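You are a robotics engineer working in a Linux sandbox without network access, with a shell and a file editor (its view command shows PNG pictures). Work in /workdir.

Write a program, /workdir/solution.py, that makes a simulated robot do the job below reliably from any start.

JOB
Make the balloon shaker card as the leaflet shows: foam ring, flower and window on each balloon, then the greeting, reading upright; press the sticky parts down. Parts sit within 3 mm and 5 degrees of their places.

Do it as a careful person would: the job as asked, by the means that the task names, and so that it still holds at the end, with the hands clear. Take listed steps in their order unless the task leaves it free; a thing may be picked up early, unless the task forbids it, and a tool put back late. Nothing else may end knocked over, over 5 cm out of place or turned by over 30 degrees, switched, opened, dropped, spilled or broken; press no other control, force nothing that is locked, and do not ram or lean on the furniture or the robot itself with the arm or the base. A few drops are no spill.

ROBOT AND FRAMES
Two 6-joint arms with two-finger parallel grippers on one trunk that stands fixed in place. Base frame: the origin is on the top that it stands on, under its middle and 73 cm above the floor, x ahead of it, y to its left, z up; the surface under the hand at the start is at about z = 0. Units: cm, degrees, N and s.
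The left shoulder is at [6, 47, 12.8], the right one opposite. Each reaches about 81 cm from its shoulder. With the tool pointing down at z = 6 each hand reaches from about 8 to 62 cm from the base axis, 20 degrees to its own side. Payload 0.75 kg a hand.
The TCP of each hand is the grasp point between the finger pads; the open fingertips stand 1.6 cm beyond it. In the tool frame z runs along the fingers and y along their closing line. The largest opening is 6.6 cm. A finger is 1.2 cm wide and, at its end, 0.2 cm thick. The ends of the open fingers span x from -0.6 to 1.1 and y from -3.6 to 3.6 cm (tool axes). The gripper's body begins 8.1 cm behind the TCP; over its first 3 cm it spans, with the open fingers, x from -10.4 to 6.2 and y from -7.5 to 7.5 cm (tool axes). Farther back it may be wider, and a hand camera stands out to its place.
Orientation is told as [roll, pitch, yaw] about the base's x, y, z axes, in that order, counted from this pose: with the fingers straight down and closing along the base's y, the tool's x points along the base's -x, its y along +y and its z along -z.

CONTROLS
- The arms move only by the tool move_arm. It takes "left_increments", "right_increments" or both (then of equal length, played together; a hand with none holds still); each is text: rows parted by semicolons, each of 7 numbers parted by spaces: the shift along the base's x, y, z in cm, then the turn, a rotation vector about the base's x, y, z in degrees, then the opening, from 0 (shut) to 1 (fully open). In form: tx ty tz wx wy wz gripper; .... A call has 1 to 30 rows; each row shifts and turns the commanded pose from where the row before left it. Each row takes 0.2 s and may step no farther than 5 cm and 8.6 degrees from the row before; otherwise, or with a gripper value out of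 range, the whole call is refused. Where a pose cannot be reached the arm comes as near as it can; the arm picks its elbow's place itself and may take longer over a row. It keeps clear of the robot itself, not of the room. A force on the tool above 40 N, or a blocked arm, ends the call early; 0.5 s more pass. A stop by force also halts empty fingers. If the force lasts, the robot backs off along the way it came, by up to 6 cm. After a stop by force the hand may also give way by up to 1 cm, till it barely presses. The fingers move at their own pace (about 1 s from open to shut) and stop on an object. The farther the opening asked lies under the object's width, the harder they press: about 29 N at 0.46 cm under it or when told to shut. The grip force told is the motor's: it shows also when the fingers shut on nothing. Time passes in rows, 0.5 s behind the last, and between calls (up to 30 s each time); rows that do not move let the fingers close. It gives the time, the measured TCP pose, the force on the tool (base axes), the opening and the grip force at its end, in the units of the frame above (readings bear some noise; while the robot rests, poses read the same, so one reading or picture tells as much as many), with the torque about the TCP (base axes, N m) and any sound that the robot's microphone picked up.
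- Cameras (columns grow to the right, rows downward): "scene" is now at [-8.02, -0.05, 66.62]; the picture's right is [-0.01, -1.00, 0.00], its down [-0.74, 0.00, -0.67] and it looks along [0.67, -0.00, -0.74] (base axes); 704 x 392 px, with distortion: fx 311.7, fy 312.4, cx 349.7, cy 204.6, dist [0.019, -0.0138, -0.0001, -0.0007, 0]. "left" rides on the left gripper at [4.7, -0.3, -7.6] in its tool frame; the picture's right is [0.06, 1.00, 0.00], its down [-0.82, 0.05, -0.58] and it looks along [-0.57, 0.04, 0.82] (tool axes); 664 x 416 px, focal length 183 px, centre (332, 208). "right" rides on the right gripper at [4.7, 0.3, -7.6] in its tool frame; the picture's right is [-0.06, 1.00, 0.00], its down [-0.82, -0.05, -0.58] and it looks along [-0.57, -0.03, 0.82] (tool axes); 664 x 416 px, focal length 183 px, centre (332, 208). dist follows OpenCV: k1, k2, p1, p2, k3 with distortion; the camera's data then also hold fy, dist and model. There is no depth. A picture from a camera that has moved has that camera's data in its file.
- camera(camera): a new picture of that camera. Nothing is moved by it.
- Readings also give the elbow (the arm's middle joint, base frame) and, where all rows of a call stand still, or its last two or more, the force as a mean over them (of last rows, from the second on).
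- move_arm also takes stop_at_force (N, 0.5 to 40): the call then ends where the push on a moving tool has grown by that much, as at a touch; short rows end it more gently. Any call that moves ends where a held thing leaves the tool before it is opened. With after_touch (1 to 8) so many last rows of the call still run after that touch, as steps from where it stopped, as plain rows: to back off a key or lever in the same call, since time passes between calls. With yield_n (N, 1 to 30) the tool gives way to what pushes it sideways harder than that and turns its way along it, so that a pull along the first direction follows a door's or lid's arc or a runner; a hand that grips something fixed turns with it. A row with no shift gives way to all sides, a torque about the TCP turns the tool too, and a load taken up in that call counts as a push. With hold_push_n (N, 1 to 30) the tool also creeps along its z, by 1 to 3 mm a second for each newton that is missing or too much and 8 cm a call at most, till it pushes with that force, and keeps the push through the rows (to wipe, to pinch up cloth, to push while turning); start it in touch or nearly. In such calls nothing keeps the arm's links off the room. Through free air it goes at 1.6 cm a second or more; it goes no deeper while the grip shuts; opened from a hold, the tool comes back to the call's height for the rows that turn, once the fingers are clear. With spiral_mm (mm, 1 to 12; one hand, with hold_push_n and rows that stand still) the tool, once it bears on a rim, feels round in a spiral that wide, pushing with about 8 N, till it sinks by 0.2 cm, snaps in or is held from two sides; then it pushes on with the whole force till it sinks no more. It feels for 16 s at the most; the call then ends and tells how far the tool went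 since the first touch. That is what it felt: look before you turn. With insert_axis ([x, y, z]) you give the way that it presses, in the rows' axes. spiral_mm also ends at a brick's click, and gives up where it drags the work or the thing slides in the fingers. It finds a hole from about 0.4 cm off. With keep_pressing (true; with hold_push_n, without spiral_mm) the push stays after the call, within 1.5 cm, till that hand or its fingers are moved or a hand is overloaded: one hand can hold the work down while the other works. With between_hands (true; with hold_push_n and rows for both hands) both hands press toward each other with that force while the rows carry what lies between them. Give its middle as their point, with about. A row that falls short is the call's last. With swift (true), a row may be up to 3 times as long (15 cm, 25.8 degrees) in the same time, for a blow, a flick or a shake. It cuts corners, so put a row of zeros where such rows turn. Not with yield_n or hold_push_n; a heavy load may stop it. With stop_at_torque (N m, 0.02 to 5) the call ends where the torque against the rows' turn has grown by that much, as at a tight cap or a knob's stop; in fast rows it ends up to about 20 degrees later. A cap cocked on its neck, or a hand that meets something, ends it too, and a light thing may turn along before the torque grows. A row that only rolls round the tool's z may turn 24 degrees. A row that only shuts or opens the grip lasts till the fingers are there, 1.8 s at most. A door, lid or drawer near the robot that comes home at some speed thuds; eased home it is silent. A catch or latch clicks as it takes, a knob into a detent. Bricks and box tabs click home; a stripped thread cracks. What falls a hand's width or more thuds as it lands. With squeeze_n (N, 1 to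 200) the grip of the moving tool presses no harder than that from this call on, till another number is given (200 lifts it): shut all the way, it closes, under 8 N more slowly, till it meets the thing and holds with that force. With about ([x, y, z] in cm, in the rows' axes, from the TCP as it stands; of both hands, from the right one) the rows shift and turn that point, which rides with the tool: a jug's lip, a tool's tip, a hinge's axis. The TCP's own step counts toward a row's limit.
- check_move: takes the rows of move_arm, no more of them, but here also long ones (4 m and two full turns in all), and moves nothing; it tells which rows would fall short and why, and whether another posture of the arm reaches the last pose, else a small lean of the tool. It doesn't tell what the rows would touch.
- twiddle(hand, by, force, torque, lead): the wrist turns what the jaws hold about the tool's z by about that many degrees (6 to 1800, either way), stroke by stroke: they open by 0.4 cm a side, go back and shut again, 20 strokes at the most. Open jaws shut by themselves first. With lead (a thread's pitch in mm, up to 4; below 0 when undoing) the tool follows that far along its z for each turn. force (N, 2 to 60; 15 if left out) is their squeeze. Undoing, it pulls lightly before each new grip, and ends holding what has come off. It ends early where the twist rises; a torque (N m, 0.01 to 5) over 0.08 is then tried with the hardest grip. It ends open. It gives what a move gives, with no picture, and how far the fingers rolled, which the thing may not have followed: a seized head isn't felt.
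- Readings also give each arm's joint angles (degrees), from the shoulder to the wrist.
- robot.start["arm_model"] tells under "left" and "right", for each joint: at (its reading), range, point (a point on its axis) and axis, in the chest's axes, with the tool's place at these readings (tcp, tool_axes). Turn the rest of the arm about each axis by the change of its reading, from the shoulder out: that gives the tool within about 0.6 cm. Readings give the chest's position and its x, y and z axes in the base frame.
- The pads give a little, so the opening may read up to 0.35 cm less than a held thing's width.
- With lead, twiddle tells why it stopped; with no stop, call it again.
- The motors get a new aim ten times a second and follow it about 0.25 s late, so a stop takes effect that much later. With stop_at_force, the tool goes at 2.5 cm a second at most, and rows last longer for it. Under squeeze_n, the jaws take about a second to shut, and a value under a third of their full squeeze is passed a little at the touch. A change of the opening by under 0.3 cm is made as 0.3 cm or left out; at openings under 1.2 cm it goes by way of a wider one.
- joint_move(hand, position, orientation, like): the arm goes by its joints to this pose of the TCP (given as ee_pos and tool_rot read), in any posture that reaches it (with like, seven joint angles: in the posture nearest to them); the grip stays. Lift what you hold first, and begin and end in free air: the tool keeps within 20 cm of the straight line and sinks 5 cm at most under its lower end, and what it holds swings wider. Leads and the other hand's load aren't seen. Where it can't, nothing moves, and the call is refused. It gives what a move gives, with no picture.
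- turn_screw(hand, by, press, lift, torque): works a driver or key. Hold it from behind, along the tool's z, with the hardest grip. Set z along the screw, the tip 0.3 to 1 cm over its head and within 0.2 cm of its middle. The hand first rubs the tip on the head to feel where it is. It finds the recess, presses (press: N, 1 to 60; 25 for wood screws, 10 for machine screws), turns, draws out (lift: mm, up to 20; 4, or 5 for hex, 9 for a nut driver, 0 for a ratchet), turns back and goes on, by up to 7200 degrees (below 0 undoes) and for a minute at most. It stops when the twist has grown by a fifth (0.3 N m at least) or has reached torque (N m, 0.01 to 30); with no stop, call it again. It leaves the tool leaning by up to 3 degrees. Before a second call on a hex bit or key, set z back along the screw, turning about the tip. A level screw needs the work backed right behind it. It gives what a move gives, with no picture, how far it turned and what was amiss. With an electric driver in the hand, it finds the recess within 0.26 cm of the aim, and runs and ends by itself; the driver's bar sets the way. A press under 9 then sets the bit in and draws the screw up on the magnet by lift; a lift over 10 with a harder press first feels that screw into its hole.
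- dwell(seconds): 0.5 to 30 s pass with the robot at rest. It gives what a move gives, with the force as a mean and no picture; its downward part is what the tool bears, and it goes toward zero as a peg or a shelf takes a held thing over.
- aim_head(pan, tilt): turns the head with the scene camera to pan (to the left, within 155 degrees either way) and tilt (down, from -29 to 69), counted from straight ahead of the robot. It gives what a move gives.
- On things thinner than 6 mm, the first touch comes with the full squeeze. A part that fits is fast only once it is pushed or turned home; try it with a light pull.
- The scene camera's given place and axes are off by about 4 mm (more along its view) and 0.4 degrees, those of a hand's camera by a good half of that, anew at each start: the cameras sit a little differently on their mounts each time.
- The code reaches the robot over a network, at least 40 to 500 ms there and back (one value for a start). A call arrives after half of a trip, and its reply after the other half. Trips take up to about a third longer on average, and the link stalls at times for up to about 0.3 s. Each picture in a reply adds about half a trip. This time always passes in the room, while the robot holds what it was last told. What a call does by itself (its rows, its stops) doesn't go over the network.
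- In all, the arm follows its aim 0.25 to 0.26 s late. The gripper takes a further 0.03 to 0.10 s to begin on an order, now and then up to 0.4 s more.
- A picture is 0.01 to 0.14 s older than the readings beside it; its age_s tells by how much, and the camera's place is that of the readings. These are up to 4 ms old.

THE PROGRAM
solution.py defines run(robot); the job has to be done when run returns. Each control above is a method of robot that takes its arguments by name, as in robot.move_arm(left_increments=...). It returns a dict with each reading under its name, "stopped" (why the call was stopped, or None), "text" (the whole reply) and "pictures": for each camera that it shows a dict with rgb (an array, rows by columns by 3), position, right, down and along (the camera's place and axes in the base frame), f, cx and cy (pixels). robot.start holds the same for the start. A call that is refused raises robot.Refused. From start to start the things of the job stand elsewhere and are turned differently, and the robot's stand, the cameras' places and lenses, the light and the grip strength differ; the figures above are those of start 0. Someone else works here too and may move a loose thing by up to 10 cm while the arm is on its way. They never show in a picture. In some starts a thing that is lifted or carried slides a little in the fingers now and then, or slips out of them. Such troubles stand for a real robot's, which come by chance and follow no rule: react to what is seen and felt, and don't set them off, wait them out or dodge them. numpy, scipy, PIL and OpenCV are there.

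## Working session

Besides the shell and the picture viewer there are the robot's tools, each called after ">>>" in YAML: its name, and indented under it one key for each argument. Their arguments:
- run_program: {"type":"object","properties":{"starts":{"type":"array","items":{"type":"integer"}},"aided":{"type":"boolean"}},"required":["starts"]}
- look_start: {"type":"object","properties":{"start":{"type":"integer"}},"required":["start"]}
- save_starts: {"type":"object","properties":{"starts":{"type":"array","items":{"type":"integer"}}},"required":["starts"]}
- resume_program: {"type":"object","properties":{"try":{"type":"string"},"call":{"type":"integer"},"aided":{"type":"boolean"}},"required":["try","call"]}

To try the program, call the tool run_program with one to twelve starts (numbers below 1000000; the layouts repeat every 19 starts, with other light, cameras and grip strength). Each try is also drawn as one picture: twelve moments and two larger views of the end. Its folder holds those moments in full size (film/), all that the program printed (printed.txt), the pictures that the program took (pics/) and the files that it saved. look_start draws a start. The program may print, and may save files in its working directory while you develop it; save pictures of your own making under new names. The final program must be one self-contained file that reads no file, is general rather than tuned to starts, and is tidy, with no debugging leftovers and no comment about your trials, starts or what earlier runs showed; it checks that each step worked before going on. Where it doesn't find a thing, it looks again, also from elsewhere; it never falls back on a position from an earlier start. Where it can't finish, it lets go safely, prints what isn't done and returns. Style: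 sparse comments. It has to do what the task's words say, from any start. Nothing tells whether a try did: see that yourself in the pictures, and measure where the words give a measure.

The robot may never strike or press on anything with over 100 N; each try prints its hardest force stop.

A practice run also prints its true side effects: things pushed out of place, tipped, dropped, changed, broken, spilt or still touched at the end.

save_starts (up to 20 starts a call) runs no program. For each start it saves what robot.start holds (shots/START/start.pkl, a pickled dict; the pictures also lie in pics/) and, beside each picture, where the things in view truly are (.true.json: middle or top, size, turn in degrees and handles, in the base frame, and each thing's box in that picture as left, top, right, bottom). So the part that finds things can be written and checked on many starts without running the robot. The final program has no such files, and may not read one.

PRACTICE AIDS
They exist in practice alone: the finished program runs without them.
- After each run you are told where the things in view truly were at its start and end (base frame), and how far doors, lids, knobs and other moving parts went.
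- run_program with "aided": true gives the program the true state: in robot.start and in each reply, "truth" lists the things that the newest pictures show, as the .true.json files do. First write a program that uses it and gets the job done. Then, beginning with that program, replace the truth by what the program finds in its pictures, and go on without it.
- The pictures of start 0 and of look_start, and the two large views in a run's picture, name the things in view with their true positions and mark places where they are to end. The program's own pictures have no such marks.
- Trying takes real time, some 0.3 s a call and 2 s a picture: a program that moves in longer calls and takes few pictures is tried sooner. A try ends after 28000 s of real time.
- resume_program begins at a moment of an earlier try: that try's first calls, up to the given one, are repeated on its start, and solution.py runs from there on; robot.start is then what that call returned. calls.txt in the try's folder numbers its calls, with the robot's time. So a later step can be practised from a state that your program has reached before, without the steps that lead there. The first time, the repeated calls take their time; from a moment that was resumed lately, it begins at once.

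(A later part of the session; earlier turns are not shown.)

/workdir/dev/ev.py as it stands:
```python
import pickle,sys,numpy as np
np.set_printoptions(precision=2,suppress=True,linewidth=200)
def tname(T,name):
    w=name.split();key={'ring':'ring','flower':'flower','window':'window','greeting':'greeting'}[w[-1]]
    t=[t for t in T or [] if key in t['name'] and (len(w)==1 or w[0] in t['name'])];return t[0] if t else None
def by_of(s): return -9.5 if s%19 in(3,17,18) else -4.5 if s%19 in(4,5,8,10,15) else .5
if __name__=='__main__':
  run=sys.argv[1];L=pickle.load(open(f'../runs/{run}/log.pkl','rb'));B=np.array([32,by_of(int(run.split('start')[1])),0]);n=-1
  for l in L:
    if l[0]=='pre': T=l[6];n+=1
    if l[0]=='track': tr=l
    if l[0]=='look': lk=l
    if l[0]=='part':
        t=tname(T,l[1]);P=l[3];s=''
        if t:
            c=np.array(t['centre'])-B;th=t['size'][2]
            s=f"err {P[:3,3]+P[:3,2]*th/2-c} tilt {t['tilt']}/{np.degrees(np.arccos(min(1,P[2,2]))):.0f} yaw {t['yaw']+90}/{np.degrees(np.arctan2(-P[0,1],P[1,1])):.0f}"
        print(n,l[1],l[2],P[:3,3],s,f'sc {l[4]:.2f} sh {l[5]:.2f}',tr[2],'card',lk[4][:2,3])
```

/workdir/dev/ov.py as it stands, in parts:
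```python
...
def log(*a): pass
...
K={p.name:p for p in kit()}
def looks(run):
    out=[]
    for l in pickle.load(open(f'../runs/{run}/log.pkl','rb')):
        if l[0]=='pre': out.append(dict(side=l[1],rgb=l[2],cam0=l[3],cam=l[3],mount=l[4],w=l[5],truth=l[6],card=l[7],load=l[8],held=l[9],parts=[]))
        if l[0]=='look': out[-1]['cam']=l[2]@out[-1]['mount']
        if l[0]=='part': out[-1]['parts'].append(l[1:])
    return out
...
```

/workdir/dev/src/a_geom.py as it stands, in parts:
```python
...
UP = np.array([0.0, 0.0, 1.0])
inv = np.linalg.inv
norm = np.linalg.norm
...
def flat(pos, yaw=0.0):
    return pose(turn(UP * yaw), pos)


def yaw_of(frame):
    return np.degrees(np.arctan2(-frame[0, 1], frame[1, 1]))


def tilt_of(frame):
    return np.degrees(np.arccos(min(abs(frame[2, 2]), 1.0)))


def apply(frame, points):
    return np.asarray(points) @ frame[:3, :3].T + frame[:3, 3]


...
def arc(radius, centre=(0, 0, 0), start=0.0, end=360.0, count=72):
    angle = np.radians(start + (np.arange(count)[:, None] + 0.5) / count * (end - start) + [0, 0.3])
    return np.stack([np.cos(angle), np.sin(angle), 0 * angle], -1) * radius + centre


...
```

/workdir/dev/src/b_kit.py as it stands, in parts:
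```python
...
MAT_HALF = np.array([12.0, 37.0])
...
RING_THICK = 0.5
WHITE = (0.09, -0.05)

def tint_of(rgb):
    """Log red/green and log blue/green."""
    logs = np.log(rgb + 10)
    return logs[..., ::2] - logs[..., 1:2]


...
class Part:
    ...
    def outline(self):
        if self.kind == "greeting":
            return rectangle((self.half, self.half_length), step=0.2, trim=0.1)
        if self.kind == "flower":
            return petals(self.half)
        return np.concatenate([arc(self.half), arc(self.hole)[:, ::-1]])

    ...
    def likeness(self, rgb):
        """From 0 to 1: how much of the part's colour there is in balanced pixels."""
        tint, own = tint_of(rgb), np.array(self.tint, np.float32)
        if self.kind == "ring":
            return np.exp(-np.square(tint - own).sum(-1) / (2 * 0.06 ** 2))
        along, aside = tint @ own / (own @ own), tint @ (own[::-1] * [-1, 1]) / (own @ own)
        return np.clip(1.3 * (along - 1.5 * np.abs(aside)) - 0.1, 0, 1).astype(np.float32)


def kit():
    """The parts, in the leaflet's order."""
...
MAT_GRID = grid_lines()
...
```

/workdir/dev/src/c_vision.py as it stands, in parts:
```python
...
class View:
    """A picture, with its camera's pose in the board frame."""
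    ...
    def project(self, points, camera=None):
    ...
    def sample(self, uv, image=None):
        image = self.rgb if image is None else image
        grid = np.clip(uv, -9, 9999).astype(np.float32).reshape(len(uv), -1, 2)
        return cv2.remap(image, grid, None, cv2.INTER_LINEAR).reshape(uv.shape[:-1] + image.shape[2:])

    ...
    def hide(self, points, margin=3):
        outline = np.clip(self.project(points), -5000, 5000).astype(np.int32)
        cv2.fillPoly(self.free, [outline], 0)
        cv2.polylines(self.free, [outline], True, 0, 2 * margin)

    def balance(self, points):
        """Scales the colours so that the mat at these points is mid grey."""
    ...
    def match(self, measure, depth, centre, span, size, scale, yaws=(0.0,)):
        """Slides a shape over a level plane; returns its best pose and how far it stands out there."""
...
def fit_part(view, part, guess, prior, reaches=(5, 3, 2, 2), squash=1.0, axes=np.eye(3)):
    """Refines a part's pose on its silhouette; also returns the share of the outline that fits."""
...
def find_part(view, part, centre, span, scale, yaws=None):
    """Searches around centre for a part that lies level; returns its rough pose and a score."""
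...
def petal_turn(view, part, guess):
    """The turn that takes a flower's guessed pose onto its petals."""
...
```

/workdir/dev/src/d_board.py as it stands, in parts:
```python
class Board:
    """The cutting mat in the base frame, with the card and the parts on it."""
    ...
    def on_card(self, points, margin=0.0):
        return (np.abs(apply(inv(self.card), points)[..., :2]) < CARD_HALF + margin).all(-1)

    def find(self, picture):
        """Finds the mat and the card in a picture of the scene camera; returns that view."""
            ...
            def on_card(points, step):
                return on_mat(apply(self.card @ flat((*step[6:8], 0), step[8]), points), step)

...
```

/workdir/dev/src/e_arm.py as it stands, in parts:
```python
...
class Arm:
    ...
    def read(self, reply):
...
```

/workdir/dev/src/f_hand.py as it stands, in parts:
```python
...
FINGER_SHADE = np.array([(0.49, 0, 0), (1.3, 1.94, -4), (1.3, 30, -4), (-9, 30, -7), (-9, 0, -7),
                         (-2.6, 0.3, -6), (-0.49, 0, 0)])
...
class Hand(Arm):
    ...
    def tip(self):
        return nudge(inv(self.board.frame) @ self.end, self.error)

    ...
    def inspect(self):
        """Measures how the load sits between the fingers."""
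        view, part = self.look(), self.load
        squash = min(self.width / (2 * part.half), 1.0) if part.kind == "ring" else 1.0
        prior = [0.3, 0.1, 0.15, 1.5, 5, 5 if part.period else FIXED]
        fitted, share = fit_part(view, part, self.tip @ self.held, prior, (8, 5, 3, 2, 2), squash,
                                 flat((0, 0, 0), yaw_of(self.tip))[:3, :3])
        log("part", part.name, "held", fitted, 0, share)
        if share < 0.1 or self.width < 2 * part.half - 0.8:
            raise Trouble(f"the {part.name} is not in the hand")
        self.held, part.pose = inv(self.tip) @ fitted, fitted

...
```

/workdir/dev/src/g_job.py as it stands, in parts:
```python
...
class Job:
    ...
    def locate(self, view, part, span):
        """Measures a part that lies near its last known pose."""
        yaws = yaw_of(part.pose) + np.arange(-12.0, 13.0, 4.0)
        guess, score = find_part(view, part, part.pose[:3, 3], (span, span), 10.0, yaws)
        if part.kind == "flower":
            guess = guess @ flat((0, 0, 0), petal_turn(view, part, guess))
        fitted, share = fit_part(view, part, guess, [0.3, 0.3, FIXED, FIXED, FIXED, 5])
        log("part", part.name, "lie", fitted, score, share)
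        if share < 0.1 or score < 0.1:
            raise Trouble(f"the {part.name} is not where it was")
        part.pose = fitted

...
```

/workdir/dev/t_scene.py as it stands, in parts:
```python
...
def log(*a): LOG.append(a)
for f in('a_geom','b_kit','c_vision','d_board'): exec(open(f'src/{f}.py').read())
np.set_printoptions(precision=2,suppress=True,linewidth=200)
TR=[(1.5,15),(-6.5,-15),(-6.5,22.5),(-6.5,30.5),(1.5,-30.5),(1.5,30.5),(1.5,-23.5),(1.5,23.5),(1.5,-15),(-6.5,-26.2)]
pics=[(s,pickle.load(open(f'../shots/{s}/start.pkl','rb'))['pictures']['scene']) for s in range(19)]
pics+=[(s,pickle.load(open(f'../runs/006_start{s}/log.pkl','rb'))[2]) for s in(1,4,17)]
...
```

>>> run_program:
  starts: [6,7]
  aided: true

```text
start 6: the program ran to its end; ended at 33 s after 19 calls; force stops 0; side effects: none; picture: runs/016_start6/film.png
truly, at the start (base frame, cm): large sticky foam ring middle [33.5, 15.5, 2.9], turned -90.0 degrees; gold flower charm middle [25.5, 31.0, 2.8], turned -90.0 degrees; pink balloon window middle [33.5, -23.0, 2.7], turned -90.0 degrees; medium sticky foam ring middle [25.5, -14.5, 2.9], turned -90.0 degrees; purple flower charm middle [33.5, -30.0, 2.8], turned -90.0 degrees; teal balloon window middle [33.5, 24.0, 2.7], turned -90.0 degrees; small sticky foam ring middle [25.5, 23.0, 2.9], turned -90.0 degrees; red flower charm middle [33.5, 31.0, 2.8], turned -90.0 degrees; orange balloon window middle [33.5, -14.5, 2.7], turned -90.0 degrees; blue greeting strip middle [25.5, -25.7, 2.8], turned -90.0 degrees; printed balloon card middle [29.2, 0.5, 1.8], turned -90.0 degrees; shaker card board middle [32.0, 0.5, 1.4], turned -90.0 degrees; shaker card leaflet middle [60.3, -2.6, 13.3], turned -92.0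 degrees; yellow t-shirt middle [33.5, 51.6, 2.8], its own corners (two of the hem, then the upper outer ends) [[39.8, 49.8, 0.2], [36.9, 58.5, 0.2], [33.9, 61.2, 0.1], [37.9, 43.4, 0.1]], the middle of its top edge [23.5, 53.7, 0.2], 21% lying open
truly, at the end (base frame, cm): large sticky foam ring middle [33.5, 15.5, 2.9], turned -90.0 degrees; gold flower charm middle [25.5, 31.0, 2.8], turned -90.0 degrees; pink balloon window middle [33.5, -23.0, 2.7], turned -90.0 degrees; medium sticky foam ring middle [25.5, -14.5, 2.9], turned -90.0 degrees; purple flower charm middle [33.5, -30.0, 2.8], turned -90.0 degrees; teal balloon window middle [33.5, 24.0, 2.7], turned -90.0 degrees; small sticky foam ring middle [25.5, 23.0, 2.9], turned -90.0 degrees; red flower charm middle [33.5, 31.0, 2.8], turned -90.0 degrees; orange balloon window middle [33.5, -14.5, 2.7], turned -90.0 degrees; blue greeting strip middle [25.5, -25.7, 2.8], turned -90.0 degrees; printed balloon card middle [29.2, 0.5, 1.8], turned -90.0 degrees; shaker card board middle [32.0, 0.5, 1.4], turned -90.0 degrees; yellow t-shirt middle [33.5, 51.6, 2.8], its own corners (two of the hem, then the upper outer ends) [[39.8, 49.8, 0.2], [36.9, 58.5, 0.2], [33.9, 61.2, 0.1], [37.9, 43.4, 0.1]], the middle of its top edge [23.5, 53.7, 0.2], 21% lying open; shaker card leaflet middle [60.3, -2.6, 13.3], turned -92.0 degrees
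Traceback (most recent call last):
  File "solution.py", line 1032, in run
    real_run(robot)
    ~~~~~~~~^^^^^^^
  File "solution.py", line 1018, in run
    Job(robot).run()
    ~~~~~~~~~~~~~~^^
  File "solution.py", line 1011, in run
    self.place(part, *self.pick(part))
                      ~~~~~~~~~^^^^^^
  File "solution.py", line 950, in pick
    hand.inspect()
    ~~~~~~~~~~~~^^
  File "solution.py", line 810, in inspect
    raise Trouble(f"the {part.name} is not in the hand")
<run_path>.Trouble: the large ring is not in the hand

start 7: the program ran to its end; ended at 85 s after 39 calls; force stops 0; side effects: none; picture: runs/016_start7/film.png
truly, at the start (base frame, cm): large sticky foam ring middle [33.5, 15.5, 2.9], turned -90.0 degrees; gold flower charm middle [25.5, 31.0, 2.8], turned -90.0 degrees; pink balloon window middle [33.5, -23.0, 2.7], turned -90.0 degrees; medium sticky foam ring middle [25.5, -14.5, 2.9], turned -90.0 degrees; purple flower charm middle [33.5, -30.0, 2.8], turned -90.0 degrees; teal balloon window middle [33.5, 24.0, 2.7], turned -90.0 degrees; small sticky foam ring middle [25.5, 23.0, 2.9], turned -90.0 degrees; red flower charm middle [33.5, 31.0, 2.8], turned -90.0 degrees; orange balloon window middle [33.5, -14.5, 2.7], turned -90.0 degrees; blue greeting strip middle [25.5, -25.7, 2.8], turned -90.0 degrees; printed balloon card middle [29.2, 0.5, 1.8], turned -90.0 degrees; shaker card board middle [32.0, 0.5, 1.4], turned -90.0 degrees; shaker card leaflet middle [59.3, 6.3, 13.3], turned -91.0 degrees
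truly, at the end (base frame, cm): large sticky foam ring middle [33.5, 15.5, 2.9], turned -90.0 degrees; gold flower charm middle [25.5, 31.0, 2.8], turned -90.0 degrees; pink balloon window middle [33.5, -23.0, 2.7], turned -90.0 degrees; medium sticky foam ring middle [25.5, -14.5, 2.9], turned -90.0 degrees; purple flower charm middle [33.5, -30.0, 2.8], turned -90.0 degrees; teal balloon window middle [33.5, 24.0, 2.7], turned -90.0 degrees; small sticky foam ring middle [25.5, 23.0, 2.9], turned -90.0 degrees; red flower charm middle [33.5, 31.0, 2.8], turned -90.0 degrees; orange balloon window middle [33.5, -14.5, 2.7], turned -90.0 degrees; blue greeting strip middle [25.5, -25.7, 2.8], turned -90.0 degrees; printed balloon card middle [29.2, 0.5, 1.8], turned -90.0 degrees; shaker card board middle [32.0, 0.5, 1.4], turned -90.0 degrees; shaker card leaflet middle [59.3, 6.3, 13.3], turned -91.0 degrees
Traceback (most recent call last):
  File "solution.py", line 1032, in run
    real_run(robot)
    ~~~~~~~~^^^^^^^
  File "solution.py", line 1018, in run
    Job(robot).run()
    ~~~~~~~~~~~~~~^^
  File "solution.py", line 1013, in run
    self.press(part)
    ~~~~~~~~~~^^^^^^
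  File "solution.py", line 999, in press
    self.locate(hand.look(), part, 0.5)
    ~~~~~~~~~~~^^^^^^^^^^^^^^^^^^^^^^^^
  File "solution.py", line 921, in locate
    raise Trouble(f"the {part.name} is not where it was")
<run_path>.Trouble: the large ring is not where it was
```

```bash
cd /workdir/dev; cat > mv.py <<'E'
import pickle,sys,numpy as np
np.set_printoptions(precision=2,suppress=True,linewidth=200)
for run in sys.argv[1:]:
  L=pickle.load(open(f'../runs/{run}/log.pkl','rb'))
  for l in L:
    if l[0]=='move':
        r=l[3];s=l[1]
        print(r['clock'],r[s+'_ee_pos'][2],'w',r[s+'_gripper_width'],'f',r[s+'_finger_force'],(r['stopped'] or '')[:70],end=' | ')
    if l[0]=='say' and l[1] in('closed','PLACED','plan'): print('\n',l[1:3])
  print()
E
for r in 016_start6 016_start7; do python ev.py $r; python mv.py $r; head -30 ../runs/$r/say.txt; done; python ov.py 016_start6 2 3 016_start7 1 2 3 4
```

```text
1 large ring lie [ -6.31 -15.36   2.6 ] err [ -7.81 -30.36  -0.05] tilt 0/0 yaw 0.0/0 sc 0.20 sh 0.17 [238  44 131] card [-2.73 -0.05]
2 large ring lie [ -6.55 -15.41   2.6 ] err [ -8.05 -30.41  -0.05] tilt 0/0 yaw 0.0/-0 sc 0.20 sh 0.24 [188  30 126] card [-2.73 -0.05]
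3 large ring held [ -6.67 -15.44   6.12] err [ -8.18 -30.46   3.47] tilt 0/5 yaw 0.0/68 sc 0.00 sh 0.08 [192  39 103] card [-2.73 -0.05]

 ('plan', 'large ring')
9.6 12.8 w 6.6 f 0.0  | 10.6 12.81 w 6.6 f 0.1  | 13.9 7.73 w 6.6 f 0.0  | 14.9 7.72 w 6.6 f 0.1  | 18.1 5.5 w 6.6 f 0.1  | 20.9 5.39 w 6.6 f 0.0  | 23.5 4.39 w 6.6 f 0.0  | 26.0 4.42 w 6.6 f 0.1  | 28.4 4.5 w 6.6 f 0.1  | 29.9 4.49 w 5.24 f 0.1  | 
 ('closed', 5.24)
33.3 7.83 w 5.24 f 0.2  | 
survey large ring [ -6.6 -15.    2.6] 0.42
survey medium ring [ -6.4 -15.    2.6] 0.47
survey small ring [-6.4 22.6  2.6] 0.42
survey gold flower [-6.4 30.4  2.6] 0.55
survey purple flower [  1.6 -30.6   2.6] 0.60
survey red flower [ 1.6 30.4  2.6] 0.47
survey pink window [  1.6 -23.6   2.6] 0.45
survey teal window [ 1.6 23.4  2.6] 0.36
survey orange window [  1.4 -15.    2.6] 0.43
survey greeting [ -6.4 -26.2   2.6] 0.45
plan large ring right 67.50 8
  settle [-0.4  -0.31  0.   -0.02  0.31  0.13] 0.97
  settle [-0.   -0.06  0.    0.54 -0.55 -0.17] 0.86
  settle [ 0.03  0.09  0.    0.81 -0.74  0.07] -0.14
  settle [ 0.   -0.04  0.    0.39 -0.57 -0.13] -0.11
  settle [ 0.04  0.02  0.    0.5  -0.86 -0.25] -0.03
closed 5.24
Traceback (most recent call last):
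  File "solution.py", line 1032, in run
    real_run(robot)
    ~~~~~~~~^^^^^^^
  File "solution.py", line 1018, in run
    Job(robot).run()
    ~~~~~~~~~~~~~~^^
  File "solution.py", line 1011, in run
    self.place(part, *self.pick(part))
                      ~~~~~~~~~^^^^^^
  File "solution.py", line 950, in pick
    hand.inspect()
    ~~~~~~~~~~~~^^
1 large ring lie [ -6.25 -15.3    2.6 ] err [ -7.75 -30.3   -0.05] tilt 0/0 yaw 0.0/0 sc 0.20 sh 0.20 [257  37 137] card [-2.69 -0.  ]
2 large ring lie [ -6.53 -15.4    2.6 ] err [ -8.03 -30.4   -0.05] tilt 0/0 yaw 0.0/-0 sc 0.18 sh 0.28 [195  33 127] card [-2.69 -0.  ]
3 large ring held [ -6.83 -15.4    6.01] err [ -8.34 -30.41   3.36] tilt 0/3 yaw 0.0/68 sc 0.00 sh 0.12 [186  45 110] card [-2.69 -0.  ]
4 large ring held [-0.38  4.98  5.14] err [ -1.89 -10.04   2.49] tilt 0/4 yaw 0.0/70 sc 0.00 sh 0.11 [183  40  26] card [-2.69 -0.  ]
5 large ring held [-0.8   5.27  2.39] err [-2.31 -9.74 -0.26] tilt 0/3 yaw 0.0/67 sc 0.00 sh 0.26 [129  50  17] card [-2.69 -0.  ]
6 large ring lie [-1.04  5.93  1.8 ] err [-2.54 -9.07 -0.85] tilt 0/0 yaw 0.0/-0 sc 0.10 sh 0.14 [221  58  28] card [-2.69 -0.  ]
8 large ring lie [-0.78  6.14  1.8 ] err [-2.28 -8.86 -0.85] tilt 0/0 yaw 0.0/0 sc 0.08 sh 0.09 [139   0  97] card [-2.71 -0.01]

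 ('plan', 'large ring')
11.0 12.82 w 6.61 f 0.0  | 12.2 12.83 w 6.61 f 0.0  | 16.1 7.54 w 6.61 f 0.1  | 17.4 7.58 w 6.61 f 0.0  | 21.0 5.57 w 6.61 f 0.1  | 24.3 5.55 w 6.61 f 0.1  | 27.3 4.45 w 6.61 f 0.1  | 29.1 4.44 w 5.4 f 0.0  | 
 ('closed', 5.4)
32.8 7.64 w 5.4 f 0.1  | 38.0 6.79 w 5.4 f 0.1  | 41.9 4.53 w 5.4 f 0.1  | 44.5 4.65 w 5.4 f 0.0  | 47.2 4.1 w 5.4 f 0.0  | 50.4 4.18 w 5.4 f 0.0  | 53.1 4.25 w 5.4 f 0.0  | 55.7 3.6 w 5.4 f 0.1  | 57.2 3.61 w 6.31 f 0.0  | 60.7 6.02 w 6.31 f 0.0  | 
 ('PLACED', 'large ring')
64.3 7.59 w 6.31 f 0.2  | 67.8 15.76 w 6.31 f 0.1  | 74.4 12.4 w 6.61 f 0.2  | 75.7 12.43 w 6.61 f 0.0  | 79.5 7.38 w 6.61 f 0.1  | 82.3 5.24 w 6.61 f 0.1  | 84.0 5.25 w 4.79 f 0.1  | 
survey large ring [ -6.4 -15.    2.6] 0.42
survey medium ring [-6.4 22.4  2.6] 0.40
survey small ring [-6.2 22.6  2.6] 0.34
survey gold flower [-6.4 30.4  2.6] 0.41
survey purple flower [  1.6 -30.4   2.6] 0.47
survey red flower [ 1.6 30.4  2.6] 0.33
survey pink window [  1.6 -23.6   2.6] 0.28
survey teal window [ 1.4 23.4  2.6] 0.21
survey orange window [  1.6 -15.    2.6] 0.30
survey greeting [ -6.4 -26.2   2.6] 0.42
plan large ring right 67.50 8
  settle [-0.42 -0.03  0.    0.14  0.04  0.22] 1.09
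  settle [-0.09 -0.02  0.    0.47 -0.4  -0.05] 1.07
  settle [-0.02 -0.07 -0.    0.37 -0.31 -0.15] -0.03
closed 5.40
  settle [ 0.11  0.15  0.    0.4  -0.14  0.38] 0.43
  settle [-0.01 -0.08  0.   -0.13  0.17  0.04] 0.55
  settle [ 0.04 -0.03  0.   -0.06  0.16  0.01] 0.00
  settle [0.12 0.12 0.   0.24 0.24 0.51] 0.40
  settle [-0.12  0.02  0.    0.09  0.82  0.11] 0.48
  settle [ 0.   -0.06  0.   -0.1   0.46 -0.14] 0.55
  settle [ 0.02 -0.13  0.   -0.15  0.4  -0.19] -0.10
down [ 0.03 -0.13 -0.   -0.15  0.4  -0.19] 0.03
PLACED large ring 0.70 0.00
Traceback (most recent call last):
  File "solution.py", line 1032, in run
    real_run(robot)
    ~~~~~~~~^^^^^^^
  File "solution.py", line 1018, in run
    Job(robot).run()
```

View /tmp/m.png

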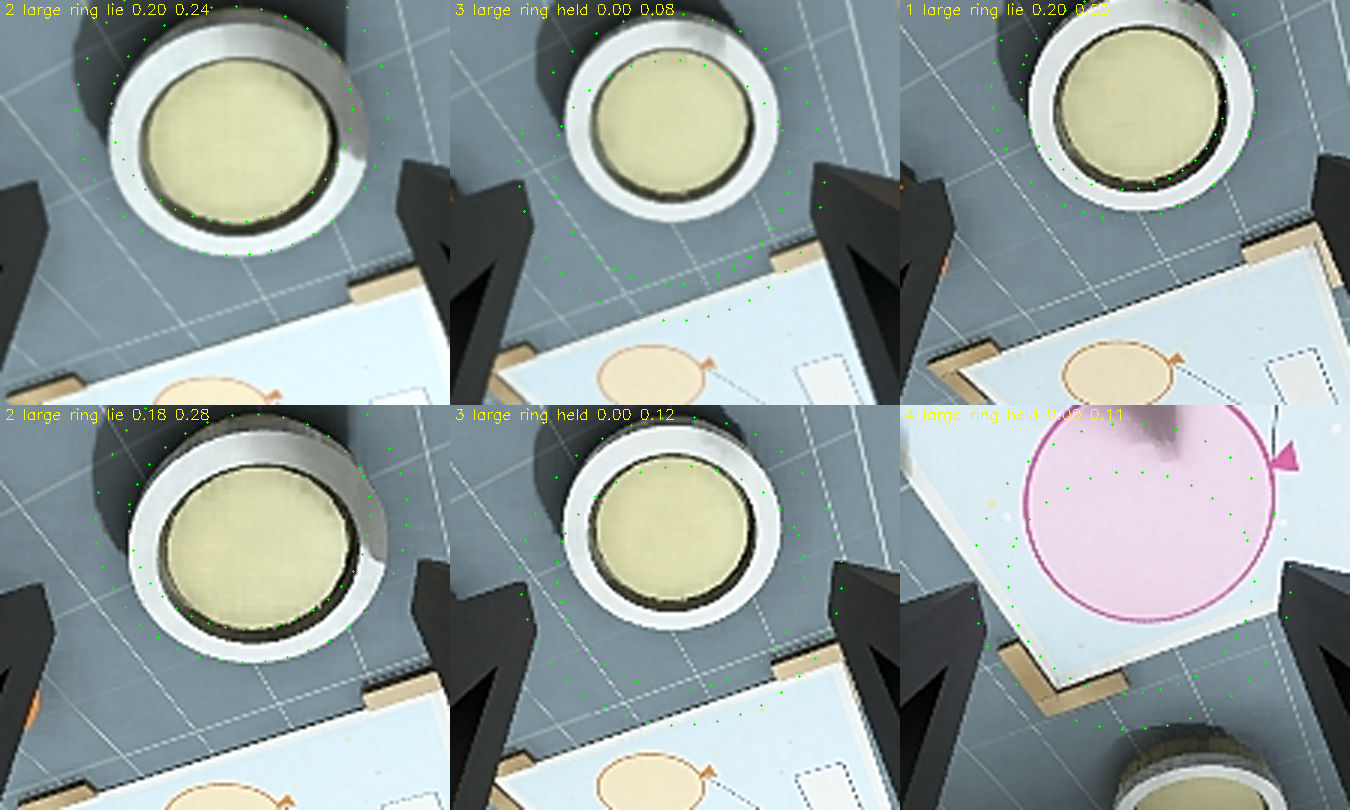

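```bash
cd /workdir/dev; cat t_scene.py; cat > sc2.py <<'E'
import pickle,sys
def log(*a): pass
for f in('a_geom','b_kit','c_vision','d_board'): exec(open(f'src/{f}.py').read())
rows=[]
for s in (2,7,9,6):
    st=pickle.load(open(f'../shots/{s}/start.pkl','rb'));b=Board();v=b.find(st['pictures']['scene'])
    ims=[]
    for c in ((1.5,15),(-6.5,-15),(-6.5,22.5)):
        x,y=np.meshgrid(np.linspace(4,-4,160),np.linspace(4,-4,160),indexing='ij');P=np.stack([x+c[0],y+c[1],0*x+2.9],-1)
        im=v.sample(v.project(P));ims+= [np.clip(im*.8,0,255),np.repeat(b.parts[0].likeness(im)[...,None]*255,3,2)]
    rows.append(np.hstack(ims))
cv2.imwrite('/tmp/m.png',np.vstack(rows)[...,::-1].astype(np.uint8))
E
python sc2.py
```

```text
import pickle,json,time,glob
LOG=[]
def log(*a): LOG.append(a)
for f in('a_geom','b_kit','c_vision','d_board'): exec(open(f'src/{f}.py').read())
np.set_printoptions(precision=2,suppress=True,linewidth=200)
TR=[(1.5,15),(-6.5,-15),(-6.5,22.5),(-6.5,30.5),(1.5,-30.5),(1.5,30.5),(1.5,-23.5),(1.5,23.5),(1.5,-15),(-6.5,-26.2)]
pics=[(s,pickle.load(open(f'../shots/{s}/start.pkl','rb'))['pictures']['scene']) for s in range(19)]
pics+=[(s,pickle.load(open(f'../runs/006_start{s}/log.pkl','rb'))[2]) for s in(1,4,17)]
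for s,p in pics:
    b=Board();t=time.time();LOG.clear()
    try: v=b.find(p)
    except Trouble as e: print(s,e,LOG);cv2.imwrite(f'/tmp/f{s}.png',p['rgb'][...,::-1]);continue
    t1=time.time()-t;o=[]
    for part,tr in zip(b.parts,TR):
        g,sc=find_part(v,part,UP*STAND_Z,MAT_HALF+10,5.0)
        o.append(f'{sc:.2f}'+('' if norm(g[:2,3]-tr)<.35 else f'!{norm(g[:2,3]-tr):.1f}'))
    print(s,b.frame[:2,3],yaw_of(b.frame).round(1),b.card[:2,3],yaw_of(b.card).round(1),LOG[0][3],LOG[1][6],' '.join(o),'%.1f %.1f'%(t1,time.time()-t))
```

View /tmp/m.png

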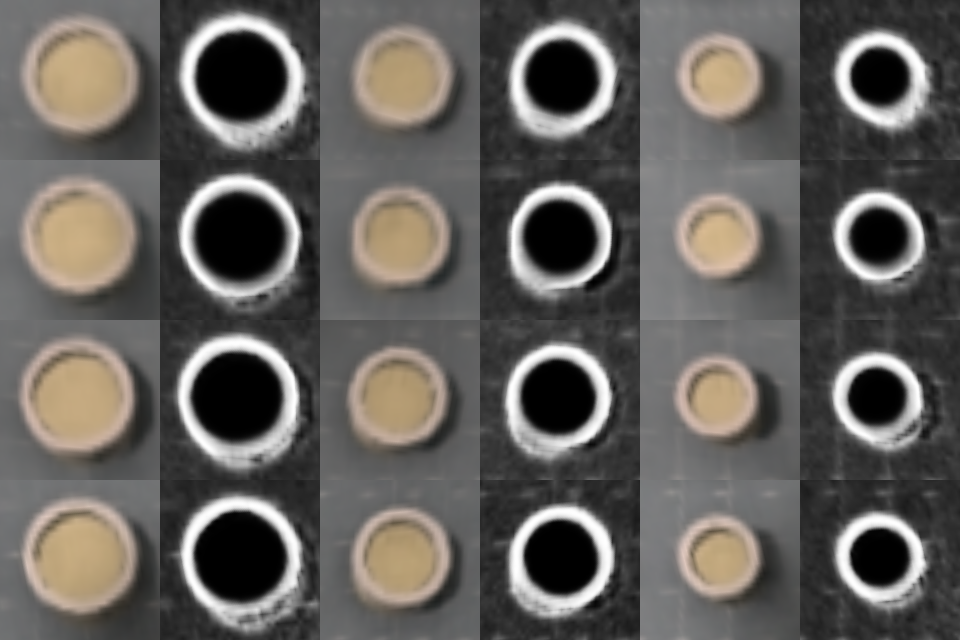

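```bash
cd /workdir/dev; cat > sc3.py <<'E'
import pickle,sys
def log(*a): pass
for f in('a_geom','b_kit','c_vision','d_board'): exec(open(f'src/{f}.py').read())
np.set_printoptions(precision=2,suppress=True,linewidth=200)
TR=[(1.5,15),(-6.5,-15),(-6.5,22.5)]
pics=[(s,pickle.load(open(f'../shots/{s}/start.pkl','rb'))['pictures']['scene']) for s in range(19)]
pics+=[(s,pickle.load(open(f'../runs/006_start{s}/log.pkl','rb'))[2]) for s in(1,4,17)]
V=[]
for s,p in pics:
    b=Board();V.append(b.find(p))
T=[]
for v in V:
    T.append([np.median(tint_of(v.sample(v.project(arc(p.half-.22,(*c,3.1))[:,0]))),0) for p,c in zip(kit(),TR)])
T=np.array(T).reshape(-1,2);print(T.mean(0),T.std(0),T.min(0),T.max(0))
for own,sg,fl,w in (((.09,-.05),.06,1,.4),((.1,-.05),.06,.4,.4),((.11,-.06),.07,.3,.5),((.11,-.06),.09,.3,.5),((.11,-.06),.09,.1,.5),((.12,-.08),.07,.3,.5),((.12,-.08),.07,.1,.5)):
    def meas(rgb):
        return (np.exp(-np.square(tint_of(rgb)-own).sum(-1)/(2*sg**2))*np.clip((rgb.mean(-1)/130-1)/w,fl,1)).astype(np.float32)
    R=[]
    for v in V:
        for i,p in enumerate(kit()[:3]):
            sc=[v.match(meas,p.depth,np.array([*c,2.9]),(1.5,1.5),p.half,5.0)[1] for c in TR]
            g,best=v.match(meas,p.depth,UP*2.9,MAT_HALF+8,p.half,5.0)
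            R.append((sc[i],max(sc[j] for j in range(3) if j!=i),norm(g[:2,3]-TR[i])))
    R=np.array(R);print(own,sg,fl,w,'right min/mean',R[:,0].min().round(2),R[:,0].mean().round(2),'wrong max',R[:,1].max().round(2),'min margin',(R[:,0]-R[:,1]).min().round(2),'maxerr',R[:,2].max().round(2))
E
python sc3.py
```

```text
[ 0.11 -0.07] [0.01 0.01] [ 0.1  -0.09] [ 0.15 -0.04]
(0.09, -0.05) 0.06 1 0.4 right min/mean 0.29 0.45 wrong max 0.48 min margin -0.1 maxerr 37.6
(0.1, -0.05) 0.06 0.4 0.4 right min/mean 0.25 0.63 wrong max 0.33 min margin 0.01 maxerr 21.29
(0.11, -0.06) 0.07 0.3 0.5 right min/mean 0.26 0.68 wrong max 0.26 min margin 0.06 maxerr 21.52
(0.11, -0.06) 0.09 0.3 0.5 right min/mean 0.25 0.66 wrong max 0.24 min margin 0.07 maxerr 0.42
(0.11, -0.06) 0.09 0.1 0.5 right min/mean 0.26 0.72 wrong max 0.24 min margin 0.07 maxerr 0.42
(0.12, -0.08) 0.07 0.3 0.5 right min/mean 0.31 0.7 wrong max 0.21 min margin 0.12 maxerr 0.36
(0.12, -0.08) 0.07 0.1 0.5 right min/mean 0.29 0.73 wrong max 0.23 min margin 0.09 maxerr 0.42
```

```bash
cd /workdir/dev; python - <<'E'
def sub(f,a,b,c=1):
    s=open(f).read(); assert a in s,(f,a); open(f,'w').write(s.replace(a,b,c))
sub('src/b_kit.py','WHITE = (0.09, -0.05)','WHITE = (0.11, -0.06)')
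sub('src/b_kit.py','''            return np.exp(-np.square(tint - own).sum(-1) / (2 * 0.06 ** 2))
''','''            return np.exp(-np.square(tint - own).sum(-1) / (2 * 0.07 ** 2)) * np.clip(rgb.mean(-1) / 65 - 2, 0.3, 1)
''')
E
cat > t_hand.py <<'E'
import sys
exec(open('ov.py').read().split("if __name__")[0])
exec(open('src/e_arm.py').read());exec(open('src/f_hand.py').read())
from ev import tname,by_of
np.set_printoptions(precision=2,suppress=True,linewidth=200)
def mkview(l):
    v=View(dict(rgb=l['rgb'],f=183,cx=332,cy=208),l['cam']);b=Board();b.card=l['card'];tip=l['cam']@inv(l['mount'])
    for side in (1,-1): v.hide(apply(tip,(FINGER_SHADE+[0,l['w']/2,0])*[1,side,1]))
    free=v.free.copy()
    if l['load']: p=K[l['load']];v.hide(apply(tip@l['held'],p.outline()[:72 if p.hole else None,0]),6)
    pts=MAT_GRID[:,0]+[.9,.9,0];v.balance(pts[~b.on_card(pts,1.0)&(norm(pts-v.camera[:3,3],axis=1)<25)]);v.free=free
    return v,tip
if __name__=='__main__':
 for run in sys.argv[1:]:
  B=np.array([32,by_of(int(run.split('start')[1])),0])
  for i,l in enumerate(looks(run)):
    for name,kind,P,sc,sh in l['parts']:
        p=K[name];v,tip=mkview(l);t=tname(l['truth'],name)
        if kind=='held':
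            sq=min(l['w']/2/p.half,1) if p.kind=='ring' else 1;s=0
            F,share=fit_part(v,p,tip@l['held'],[.3,.1,.15,1.5,5,5 if p.period else .01],(8,5,3,2,2),sq,flat((0,0,0),yaw_of(tip))[:3,:3])
        else:
            g,s=find_part(v,p,P[:3,3]+[.33,.27,0],(1,1),10.0,yaw_of(P)+np.arange(-12.,13,4))
            if p.kind=='flower': g=g@flat((0,0,0),petal_turn(v,p,g))
            F,share=fit_part(v,p,g,[.3,.3,.01,.01,.01,5])
        c=v.sample(v.project(apply(F,arc((p.half+p.hole)/2,UP*p.thick)[:,0])))
        e=F[:3,3]+F[:3,2]*t['size'][2]/2-(np.array(t['centre'])-B) if t else None
        print(run,i,name,kind,'err',e,'tilt',t and t['tilt'],round(tilt_of(F)),'yaw',t and t['yaw']+90,round(yaw_of(F),1),f'sc {s:.2f} sh {share:.2f}','tint',np.median(tint_of(c),0),np.median(c.mean(-1)).round())
E
python t_hand.py 015_start6 015_start3 016_start6 016_start7
```

```text
015_start6 1 large ring lie err [-0.01 -0.02 -0.05] tilt 0 0 yaw 0.0 0.0 sc 0.85 sh 0.70 tint [ 0.11 -0.06] 240.0
015_start6 2 large ring lie err [ 0.   -0.02 -0.04] tilt 0 0 yaw 0.0 -0.0 sc 0.75 sh 0.78 tint [ 0.1  -0.02] 341.0
015_start6 3 large ring held err [0.02 0.04 0.03] tilt 1 2 yaw 0.0 -67.2 sc 0.00 sh 0.91 tint [ 0.1  -0.02] 340.0
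015_start6 4 large ring held err [0.   0.01 0.06] tilt 1 2 yaw 0.0 -67.0 sc 0.00 sh 0.75 tint [ 0.11 -0.07] 168.0
015_start6 5 large ring held err [-0.05 -0.   -0.01] tilt 1 1 yaw 0.0 -67.7 sc 0.00 sh 0.81 tint [ 0.1  -0.07] 158.0
015_start6 6 large ring lie err [ 0.03  0.03 -0.05] tilt 0 0 yaw 0.0 -0.1 sc 0.40 sh 0.65 tint [ 0.1  -0.08] 167.0
015_start6 7 large ring lie err [ 0.02  0.02 -0.05] tilt 0 0 yaw 0.0 -0.1 sc 0.40 sh 0.62 tint [ 0.11 -0.07] 159.0
015_start6 8 large ring lie err [ 0.02 -0.06 -0.04] tilt 0 0 yaw 0.0 -0.0 sc 0.19 sh 0.65 tint [ 0.11 -0.1 ] 118.0
015_start6 10 medium ring lie err [-0.01  0.   -0.05] tilt 0 0 yaw 0.0 0.0 sc 0.77 sh 0.74 tint [ 0.11 -0.06] 220.0
015_start6 11 medium ring lie err [ 0.    0.   -0.05] tilt 0 0 yaw 0.0 0.0 sc 0.65 sh 0.71 tint [ 0.11 -0.06] 214.0
015_start6 12 medium ring held err [ 0.03 -0.01  0.02] tilt 0 1 yaw 0.0 67.8 sc 0.00 sh 0.73 tint [ 0.11 -0.06] 192.0
015_start6 13 medium ring held err [-0.05  0.02  0.04] tilt 1 1 yaw 0.0 67.7 sc 0.00 sh 0.53 tint [ 0.1  -0.04] 254.0
015_start6 14 medium ring held err [-0.01 -0.02  0.05] tilt 1 1 yaw 0.0 67.5 sc 0.00 sh 0.77 tint [ 0.1  -0.04] 229.0
015_start6 15 medium ring lie err [ 0.03 -0.03 -0.05] tilt 0 0 yaw 0.0 -0.0 sc 0.55 sh 0.58 tint [ 0.11 -0.04] 265.0
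015_start6 16 medium ring lie err [ 0.03 -0.04 -0.05] tilt 0 0 yaw 0.0 -0.1 sc 0.45 sh 0.54 tint [ 0.11 -0.07] 168.0
015_start6 17 medium ring lie err [ 0.06 -0.05 -0.05] tilt 0 0 yaw 0.0 -0.1 sc 0.24 sh 0.63 tint [ 0.12 -0.09] 127.0
015_start6 18 small ring lie err [ 0.02 -0.01 -0.05] tilt 0 0 yaw 0.0 0.0 sc 0.70 sh 0.67 tint [ 0.11 -0.07] 191.0
015_start6 19 small ring lie err [ 0.02 -0.02 -0.04] tilt 0 0 yaw 0.0 0.0 sc 0.54 sh 0.62 tint [ 0.11 -0.07] 164.0
015_start6 20 small ring held err [-0.03  0.02  0.09] tilt 0 1 yaw 0.0 -67.4 sc 0.00 sh 0.88 tint [ 0.1  -0.07] 153.0
015_start6 21 small ring held err [-0.05  0.04  0.03] tilt 2 2 yaw 1.0 -67.1 sc 0.00 sh 0.77 tint [ 0.11 -0.08] 133.0
015_start6 22 small ring held err [-0.05  0.09  0.07] tilt 0 1 yaw 0.0 -67.7 sc 0.00 sh 0.72 tint [ 0.11 -0.08] 126.0
015_start3 1 large ring lie err [ 0.02 -0.02 -0.05] tilt 0 0 yaw 0.0 -0.0 sc 0.53 sh 0.76 tint [ 0.11 -0.07] 182.0
015_start3 2 large ring lie err [ 0.01 -0.01 -0.04] tilt 0 0 yaw 0.0 -0.0 sc 0.55 sh 0.71 tint [ 0.11 -0.06] 183.0
015_start3 3 large ring held err [-0.05  0.09  0.14] tilt 10 9 yaw -1.0 -67.2 sc 0.00 sh 0.77 tint [ 0.11 -0.07] 161.0
015_start3 4 large ring held err [-0.09  0.08  0.14] tilt 10 9 yaw -1.0 -66.8 sc 0.00 sh 0.72 tint [ 0.11 -0.07] 124.0
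015_start3 5 large ring held err [-0.    0.07  0.15] tilt 4 4 yaw -1.0 -67.2 sc 0.00 sh 0.75 tint [ 0.1  -0.07] 137.0
015_start3 6 large ring lie err [-0.01 -0.08 -0.05] tilt 0 0 yaw -1.0 -0.0 sc 0.35 sh 0.67 tint [ 0.1  -0.07] 152.0
015_start3 8 large ring lie err [-0.03 -0.06 -0.05] tilt 0 0 yaw -1.0 -0.1 sc 0.44 sh 0.59 tint [ 0.11 -0.07] 198.0
015_start3 9 large ring lie err [-0.01  0.01 -0.05] tilt 0 0 yaw -1.0 -0.1 sc 0.51 sh 0.63 tint [ 0.11 -0.06] 208.0
015_start3 10 medium ring lie err [-0.    0.01 -0.05] tilt 0 0 yaw 0.0 0.0 sc 0.78 sh 0.72 tint [ 0.11 -0.06] 222.0
015_start3 11 medium ring lie err [-0.01  0.   -0.05] tilt 0 0 yaw 0.0 -0.0 sc 0.64 sh 0.64 tint [ 0.11 -0.07] 211.0
016_start6 1 large ring lie err [ -8.36 -29.86  -0.05] tilt 0 0 yaw 0.0 0.0 sc 0.20 sh 0.15 tint [ 0.02 -0.03] 127.0
016_start6 2 large ring lie err [ -8.19 -30.36  -0.05] tilt 0 0 yaw 0.0 0.0 sc 0.24 sh 0.22 tint [ 0.02 -0.05] 113.0
016_start6 3 large ring held err [ -8.12 -30.39   3.46] tilt 0 3 yaw 0.0 68.0 sc 0.00 sh 0.08 tint [ 0.02 -0.03] 134.0
016_start7 1 large ring lie err [ -8.03 -30.41  -0.05] tilt 0 0 yaw 0.0 0.0 sc 0.20 sh 0.18 tint [ 0.01 -0.05] 113.0
016_start7 2 large ring lie err [ -8.31 -29.74  -0.05] tilt 0 0 yaw 0.0 -0.0 sc 0.24 sh 0.17 tint [ 0.02 -0.02] 128.0
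016_start7 3 large ring held err [ -8.28 -30.32   3.33] tilt 0 1 yaw 0.0 68.3 sc 0.00 sh 0.12 tint [ 0.03 -0.01] 135.0
016_start7 4 large ring held err [ -1.91 -10.11   2.51] tilt 0 5 yaw 0.0 69.6 sc 0.00 sh 0.12 tint [0.08 0.02] 228.0
016_start7 5 large ring held err [-2.31 -9.74 -0.26] tilt 0 3 yaw 0.0 67.3 sc 0.00 sh 0.25 tint [0.12 0.02] 321.0
016_start7 6 large ring lie err [-2.55 -9.08 -0.85] tilt 0 0 yaw 0.0 -0.0 sc 0.12 sh 0.15 tint [ 0.17 -0.01] 315.0
016_start7 8 large ring lie err [-0.94 -8.66 -0.85] tilt 0 0 yaw 0.0 -0.0 sc 0.15 sh 0.10 tint [ 0.12 -0.01] 165.0
```

```bash
cd /workdir/dev; sed -i 's/share < 0.1 or score < 0.1/share < 0.3/' src/g_job.py; sed -i 's/if share < 0.1 or/if share < 0.3 or/' src/f_hand.py; cat src/[a-z]_*.py > ../solution.py; python t_scene.py | cut -c40-
```

```text
 [313] [194] 0.68 0.73 0.77 0.58 0.62 0.44 0.45 0.39 0.44 0.58 0.6 0.9
 [324] [194] 0.71 0.71 0.75 0.56 0.61 0.49 0.42 0.39 0.44 0.55 0.5 0.8
[323] [194] 0.66 0.63 0.69 0.48 0.40 0.37 0.22 0.24 0.27 0.39 0.5 0.8
[325] [194] 0.68 0.66 0.73 0.49 0.53 0.39 0.39 0.28 0.38 0.50 0.6 0.9
320] [194] 0.50!0.4 0.72 0.57 0.54 0.66 0.42 0.48 0.36 0.46 0.53 0.5 0.8
 [321] [194] 0.65 0.69 0.74 0.50 0.60 0.35 0.37 0.29 0.39 0.52 0.5 0.8
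[324] [194] 0.68 0.73 0.74 0.54 0.64 0.45 0.48 0.36 0.44 0.55 0.5 0.8
[320] [194] 0.63 0.67 0.69 0.41 0.44 0.35 0.30 0.22 0.31 0.41 0.5 0.8
 [326] [194] 0.52 0.72 0.55 0.61 0.62 0.50 0.42 0.44 0.42 0.54 0.5 0.8
[321] [194] 0.70!0.4 0.66 0.70!0.4 0.53 0.55 0.42 0.37 0.36 0.40 0.44 0.6 0.9
 [323] [188] 0.68!0.4 0.69 0.76 0.58 0.64 0.50 0.47 0.41 0.48 0.44 0.5 0.8
1 [324] [194] 0.71 0.72 0.75 0.56 0.67 0.46 0.50 0.38 0.48 0.54 0.5 0.8
0 [325] [192] 0.68!0.4 0.68 0.75 0.57 0.55 0.47 0.35 0.36 0.40 0.50 0.5 0.8
 [322] [194] 0.69 0.74 0.79 0.64 0.63 0.57 0.46 0.52 0.48 0.57 0.5 0.8
0 [325] [194] 0.66 0.75 0.69 0.55 0.69 0.43 0.51 0.39 0.48 0.53 0.5 0.8
0 [325] [194] 0.41!0.4 0.72 0.28 0.48 0.63 0.39 0.41 0.29 0.41 0.52 0.6 0.9
[322] [189] 0.68 0.61 0.74 0.55 0.56 0.52 0.34 0.39 0.37 0.50 0.5 0.9
[324] [194] 0.71 0.69 0.32 0.60 0.59 0.48 0.41 0.41 0.41 0.50 0.5 0.8
 [325] [191] 0.71 0.71 0.78 0.66 0.63 0.58 0.46 0.51 0.47 0.53 0.5 0.8
[321] [194] 0.28!21.5 0.70 0.44 0.53 0.62 0.44 0.42 0.35 0.44 0.51 0.5 0.8
321] [194] 0.64 0.70 0.74 0.55 0.59 0.36 0.44 0.35 0.43 0.49 0.5 0.8
 [324] [194] 0.72 0.68 0.73 0.55 0.61 0.31 0.46 0.35 0.43 0.48 0.6 0.9
```

>>> run_program:
  starts: [6,7]
  aided: true

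```text
start 6: the program ran to its end; ended at 133 s after 66 calls; force stops 0; side effects: none; picture: runs/017_start6/film.png
truly, at the start (base frame, cm): large sticky foam ring middle [33.5, 15.5, 2.9], turned -90.0 degrees; gold flower charm middle [25.5, 31.0, 2.8], turned -90.0 degrees; pink balloon window middle [33.5, -23.0, 2.7], turned -90.0 degrees; medium sticky foam ring middle [25.5, -14.5, 2.9], turned -90.0 degrees; purple flower charm middle [33.5, -30.0, 2.8], turned -90.0 degrees; teal balloon window middle [33.5, 24.0, 2.7], turned -90.0 degrees; small sticky foam ring middle [25.5, 23.0, 2.9], turned -90.0 degrees; red flower charm middle [33.5, 31.0, 2.8], turned -90.0 degrees; orange balloon window middle [33.5, -14.5, 2.7], turned -90.0 degrees; blue greeting strip middle [25.5, -25.7, 2.8], turned -90.0 degrees; printed balloon card middle [29.2, 0.5, 1.8], turned -90.0 degrees; shaker card board middle [32.0, 0.5, 1.4], turned -90.0 degrees; shaker card leaflet middle [60.3, -2.6, 13.3], turned -92.0 degrees; yellow t-shirt middle [33.5, 51.6, 2.8], its own corners (two of the hem, then the upper outer ends) [[39.8, 49.8, 0.2], [36.9, 58.5, 0.2], [33.9, 61.2, 0.1], [37.9, 43.4, 0.1]], the middle of its top edge [23.5, 53.7, 0.2], 21% lying open
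truly, at the end (base frame, cm): large sticky foam ring middle [31.4, 5.8, 2.1], turned -90.0 degrees; gold flower charm middle [25.5, 31.0, 2.8], turned -90.0 degrees; pink balloon window middle [33.5, -23.0, 2.7], turned -90.0 degrees; medium sticky foam ring middle [25.6, -14.5, 2.9], turned -88.0 degrees; purple flower charm middle [33.5, -30.0, 2.8], turned -90.0 degrees; teal balloon window middle [33.5, 24.0, 2.7], turned -90.0 degrees; small sticky foam ring middle [25.5, 23.0, 2.9], turned -90.0 degrees; red flower charm middle [33.5, 31.0, 2.8], turned -90.0 degrees; orange balloon window middle [33.5, -14.5, 2.7], turned -90.0 degrees; blue greeting strip middle [25.5, -25.7, 2.8], turned -90.0 degrees; printed balloon card middle [29.2, 0.5, 1.8], turned -90.0 degrees; shaker card board middle [32.0, 0.5, 1.4], turned -90.0 degrees; yellow t-shirt middle [33.5, 51.6, 2.8], its own corners (two of the hem, then the upper outer ends) [[39.8, 49.8, 0.2], [36.9, 58.5, 0.2], [33.9, 61.2, 0.1], [37.9, 43.4, 0.1]], the middle of its top edge [23.5, 53.7, 0.2], 21% lying open; shaker card leaflet middle [60.3, -2.6, 13.3], turned -92.0 degrees
Traceback (most recent call last):
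  File "solution.py", line 1032, in run
    real_run(robot)
    ~~~~~~~~^^^^^^^
  File "solution.py", line 1018, in run
    Job(robot).run()
    ~~~~~~~~~~~~~~^^
  File "solution.py", line 1011, in run
    self.place(part, *self.pick(part))
                      ~~~~~~~~~^^^^^^
  File "solution.py", line 950, in pick
    hand.inspect()
    ~~~~~~~~~~~~^^
  File "solution.py", line 810, in inspect
    raise Trouble(f"the {part.name} is not in the hand")
<run_path>.Trouble: the medium ring is not in the hand

start 7: the program ran to its end; ended at 19 s after 10 calls; force stops 0; side effects: none; picture: runs/017_start7/film.png
truly, at the start (base frame, cm): large sticky foam ring middle [33.5, 15.5, 2.9], turned -90.0 degrees; gold flower charm middle [25.5, 31.0, 2.8], turned -90.0 degrees; pink balloon window middle [33.5, -23.0, 2.7], turned -90.0 degrees; medium sticky foam ring middle [25.5, -14.5, 2.9], turned -90.0 degrees; purple flower charm middle [33.5, -30.0, 2.8], turned -90.0 degrees; teal balloon window middle [33.5, 24.0, 2.7], turned -90.0 degrees; small sticky foam ring middle [25.5, 23.0, 2.9], turned -90.0 degrees; red flower charm middle [33.5, 31.0, 2.8], turned -90.0 degrees; orange balloon window middle [33.5, -14.5, 2.7], turned -90.0 degrees; blue greeting strip middle [25.5, -25.7, 2.8], turned -90.0 degrees; printed balloon card middle [29.2, 0.5, 1.8], turned -90.0 degrees; shaker card board middle [32.0, 0.5, 1.4], turned -90.0 degrees; shaker card leaflet middle [59.3, 6.3, 13.3], turned -91.0 degrees
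truly, at the end (base frame, cm): large sticky foam ring middle [33.5, 15.5, 2.9], turned -90.0 degrees; gold flower charm middle [25.5, 31.0, 2.8], turned -90.0 degrees; pink balloon window middle [33.5, -23.0, 2.7], turned -90.0 degrees; medium sticky foam ring middle [25.5, -14.5, 2.9], turned -90.0 degrees; purple flower charm middle [33.5, -30.0, 2.8], turned -90.0 degrees; teal balloon window middle [33.5, 24.0, 2.7], turned -90.0 degrees; small sticky foam ring middle [25.5, 23.0, 2.9], turned -90.0 degrees; orange balloon window middle [33.5, -14.5, 2.7], turned -90.0 degrees; blue greeting strip middle [25.5, -25.7, 2.8], turned -90.0 degrees; printed balloon card middle [29.2, 0.5, 1.8], turned -90.0 degrees; shaker card board middle [32.0, 0.5, 1.4], turned -90.0 degrees; shaker card leaflet middle [59.3, 6.3, 13.3], turned -91.0 degrees
Traceback (most recent call last):
  File "solution.py", line 1032, in run
    real_run(robot)
    ~~~~~~~~^^^^^^^
  File "solution.py", line 1018, in run
    Job(robot).run()
    ~~~~~~~~~~~~~~^^
  File "solution.py", line 1011, in run
    self.place(part, *self.pick(part))
                      ~~~~~~~~~^^^^^^
  File "solution.py", line 934, in pick
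    self.locate(view, part, 2.0)
    ~~~~~~~~~~~^^^^^^^^^^^^^^^^^
  File "solution.py", line 921, in locate
    raise Trouble(f"the {part.name} is not where it was")
<run_path>.Trouble: the large ring is not where it was
```

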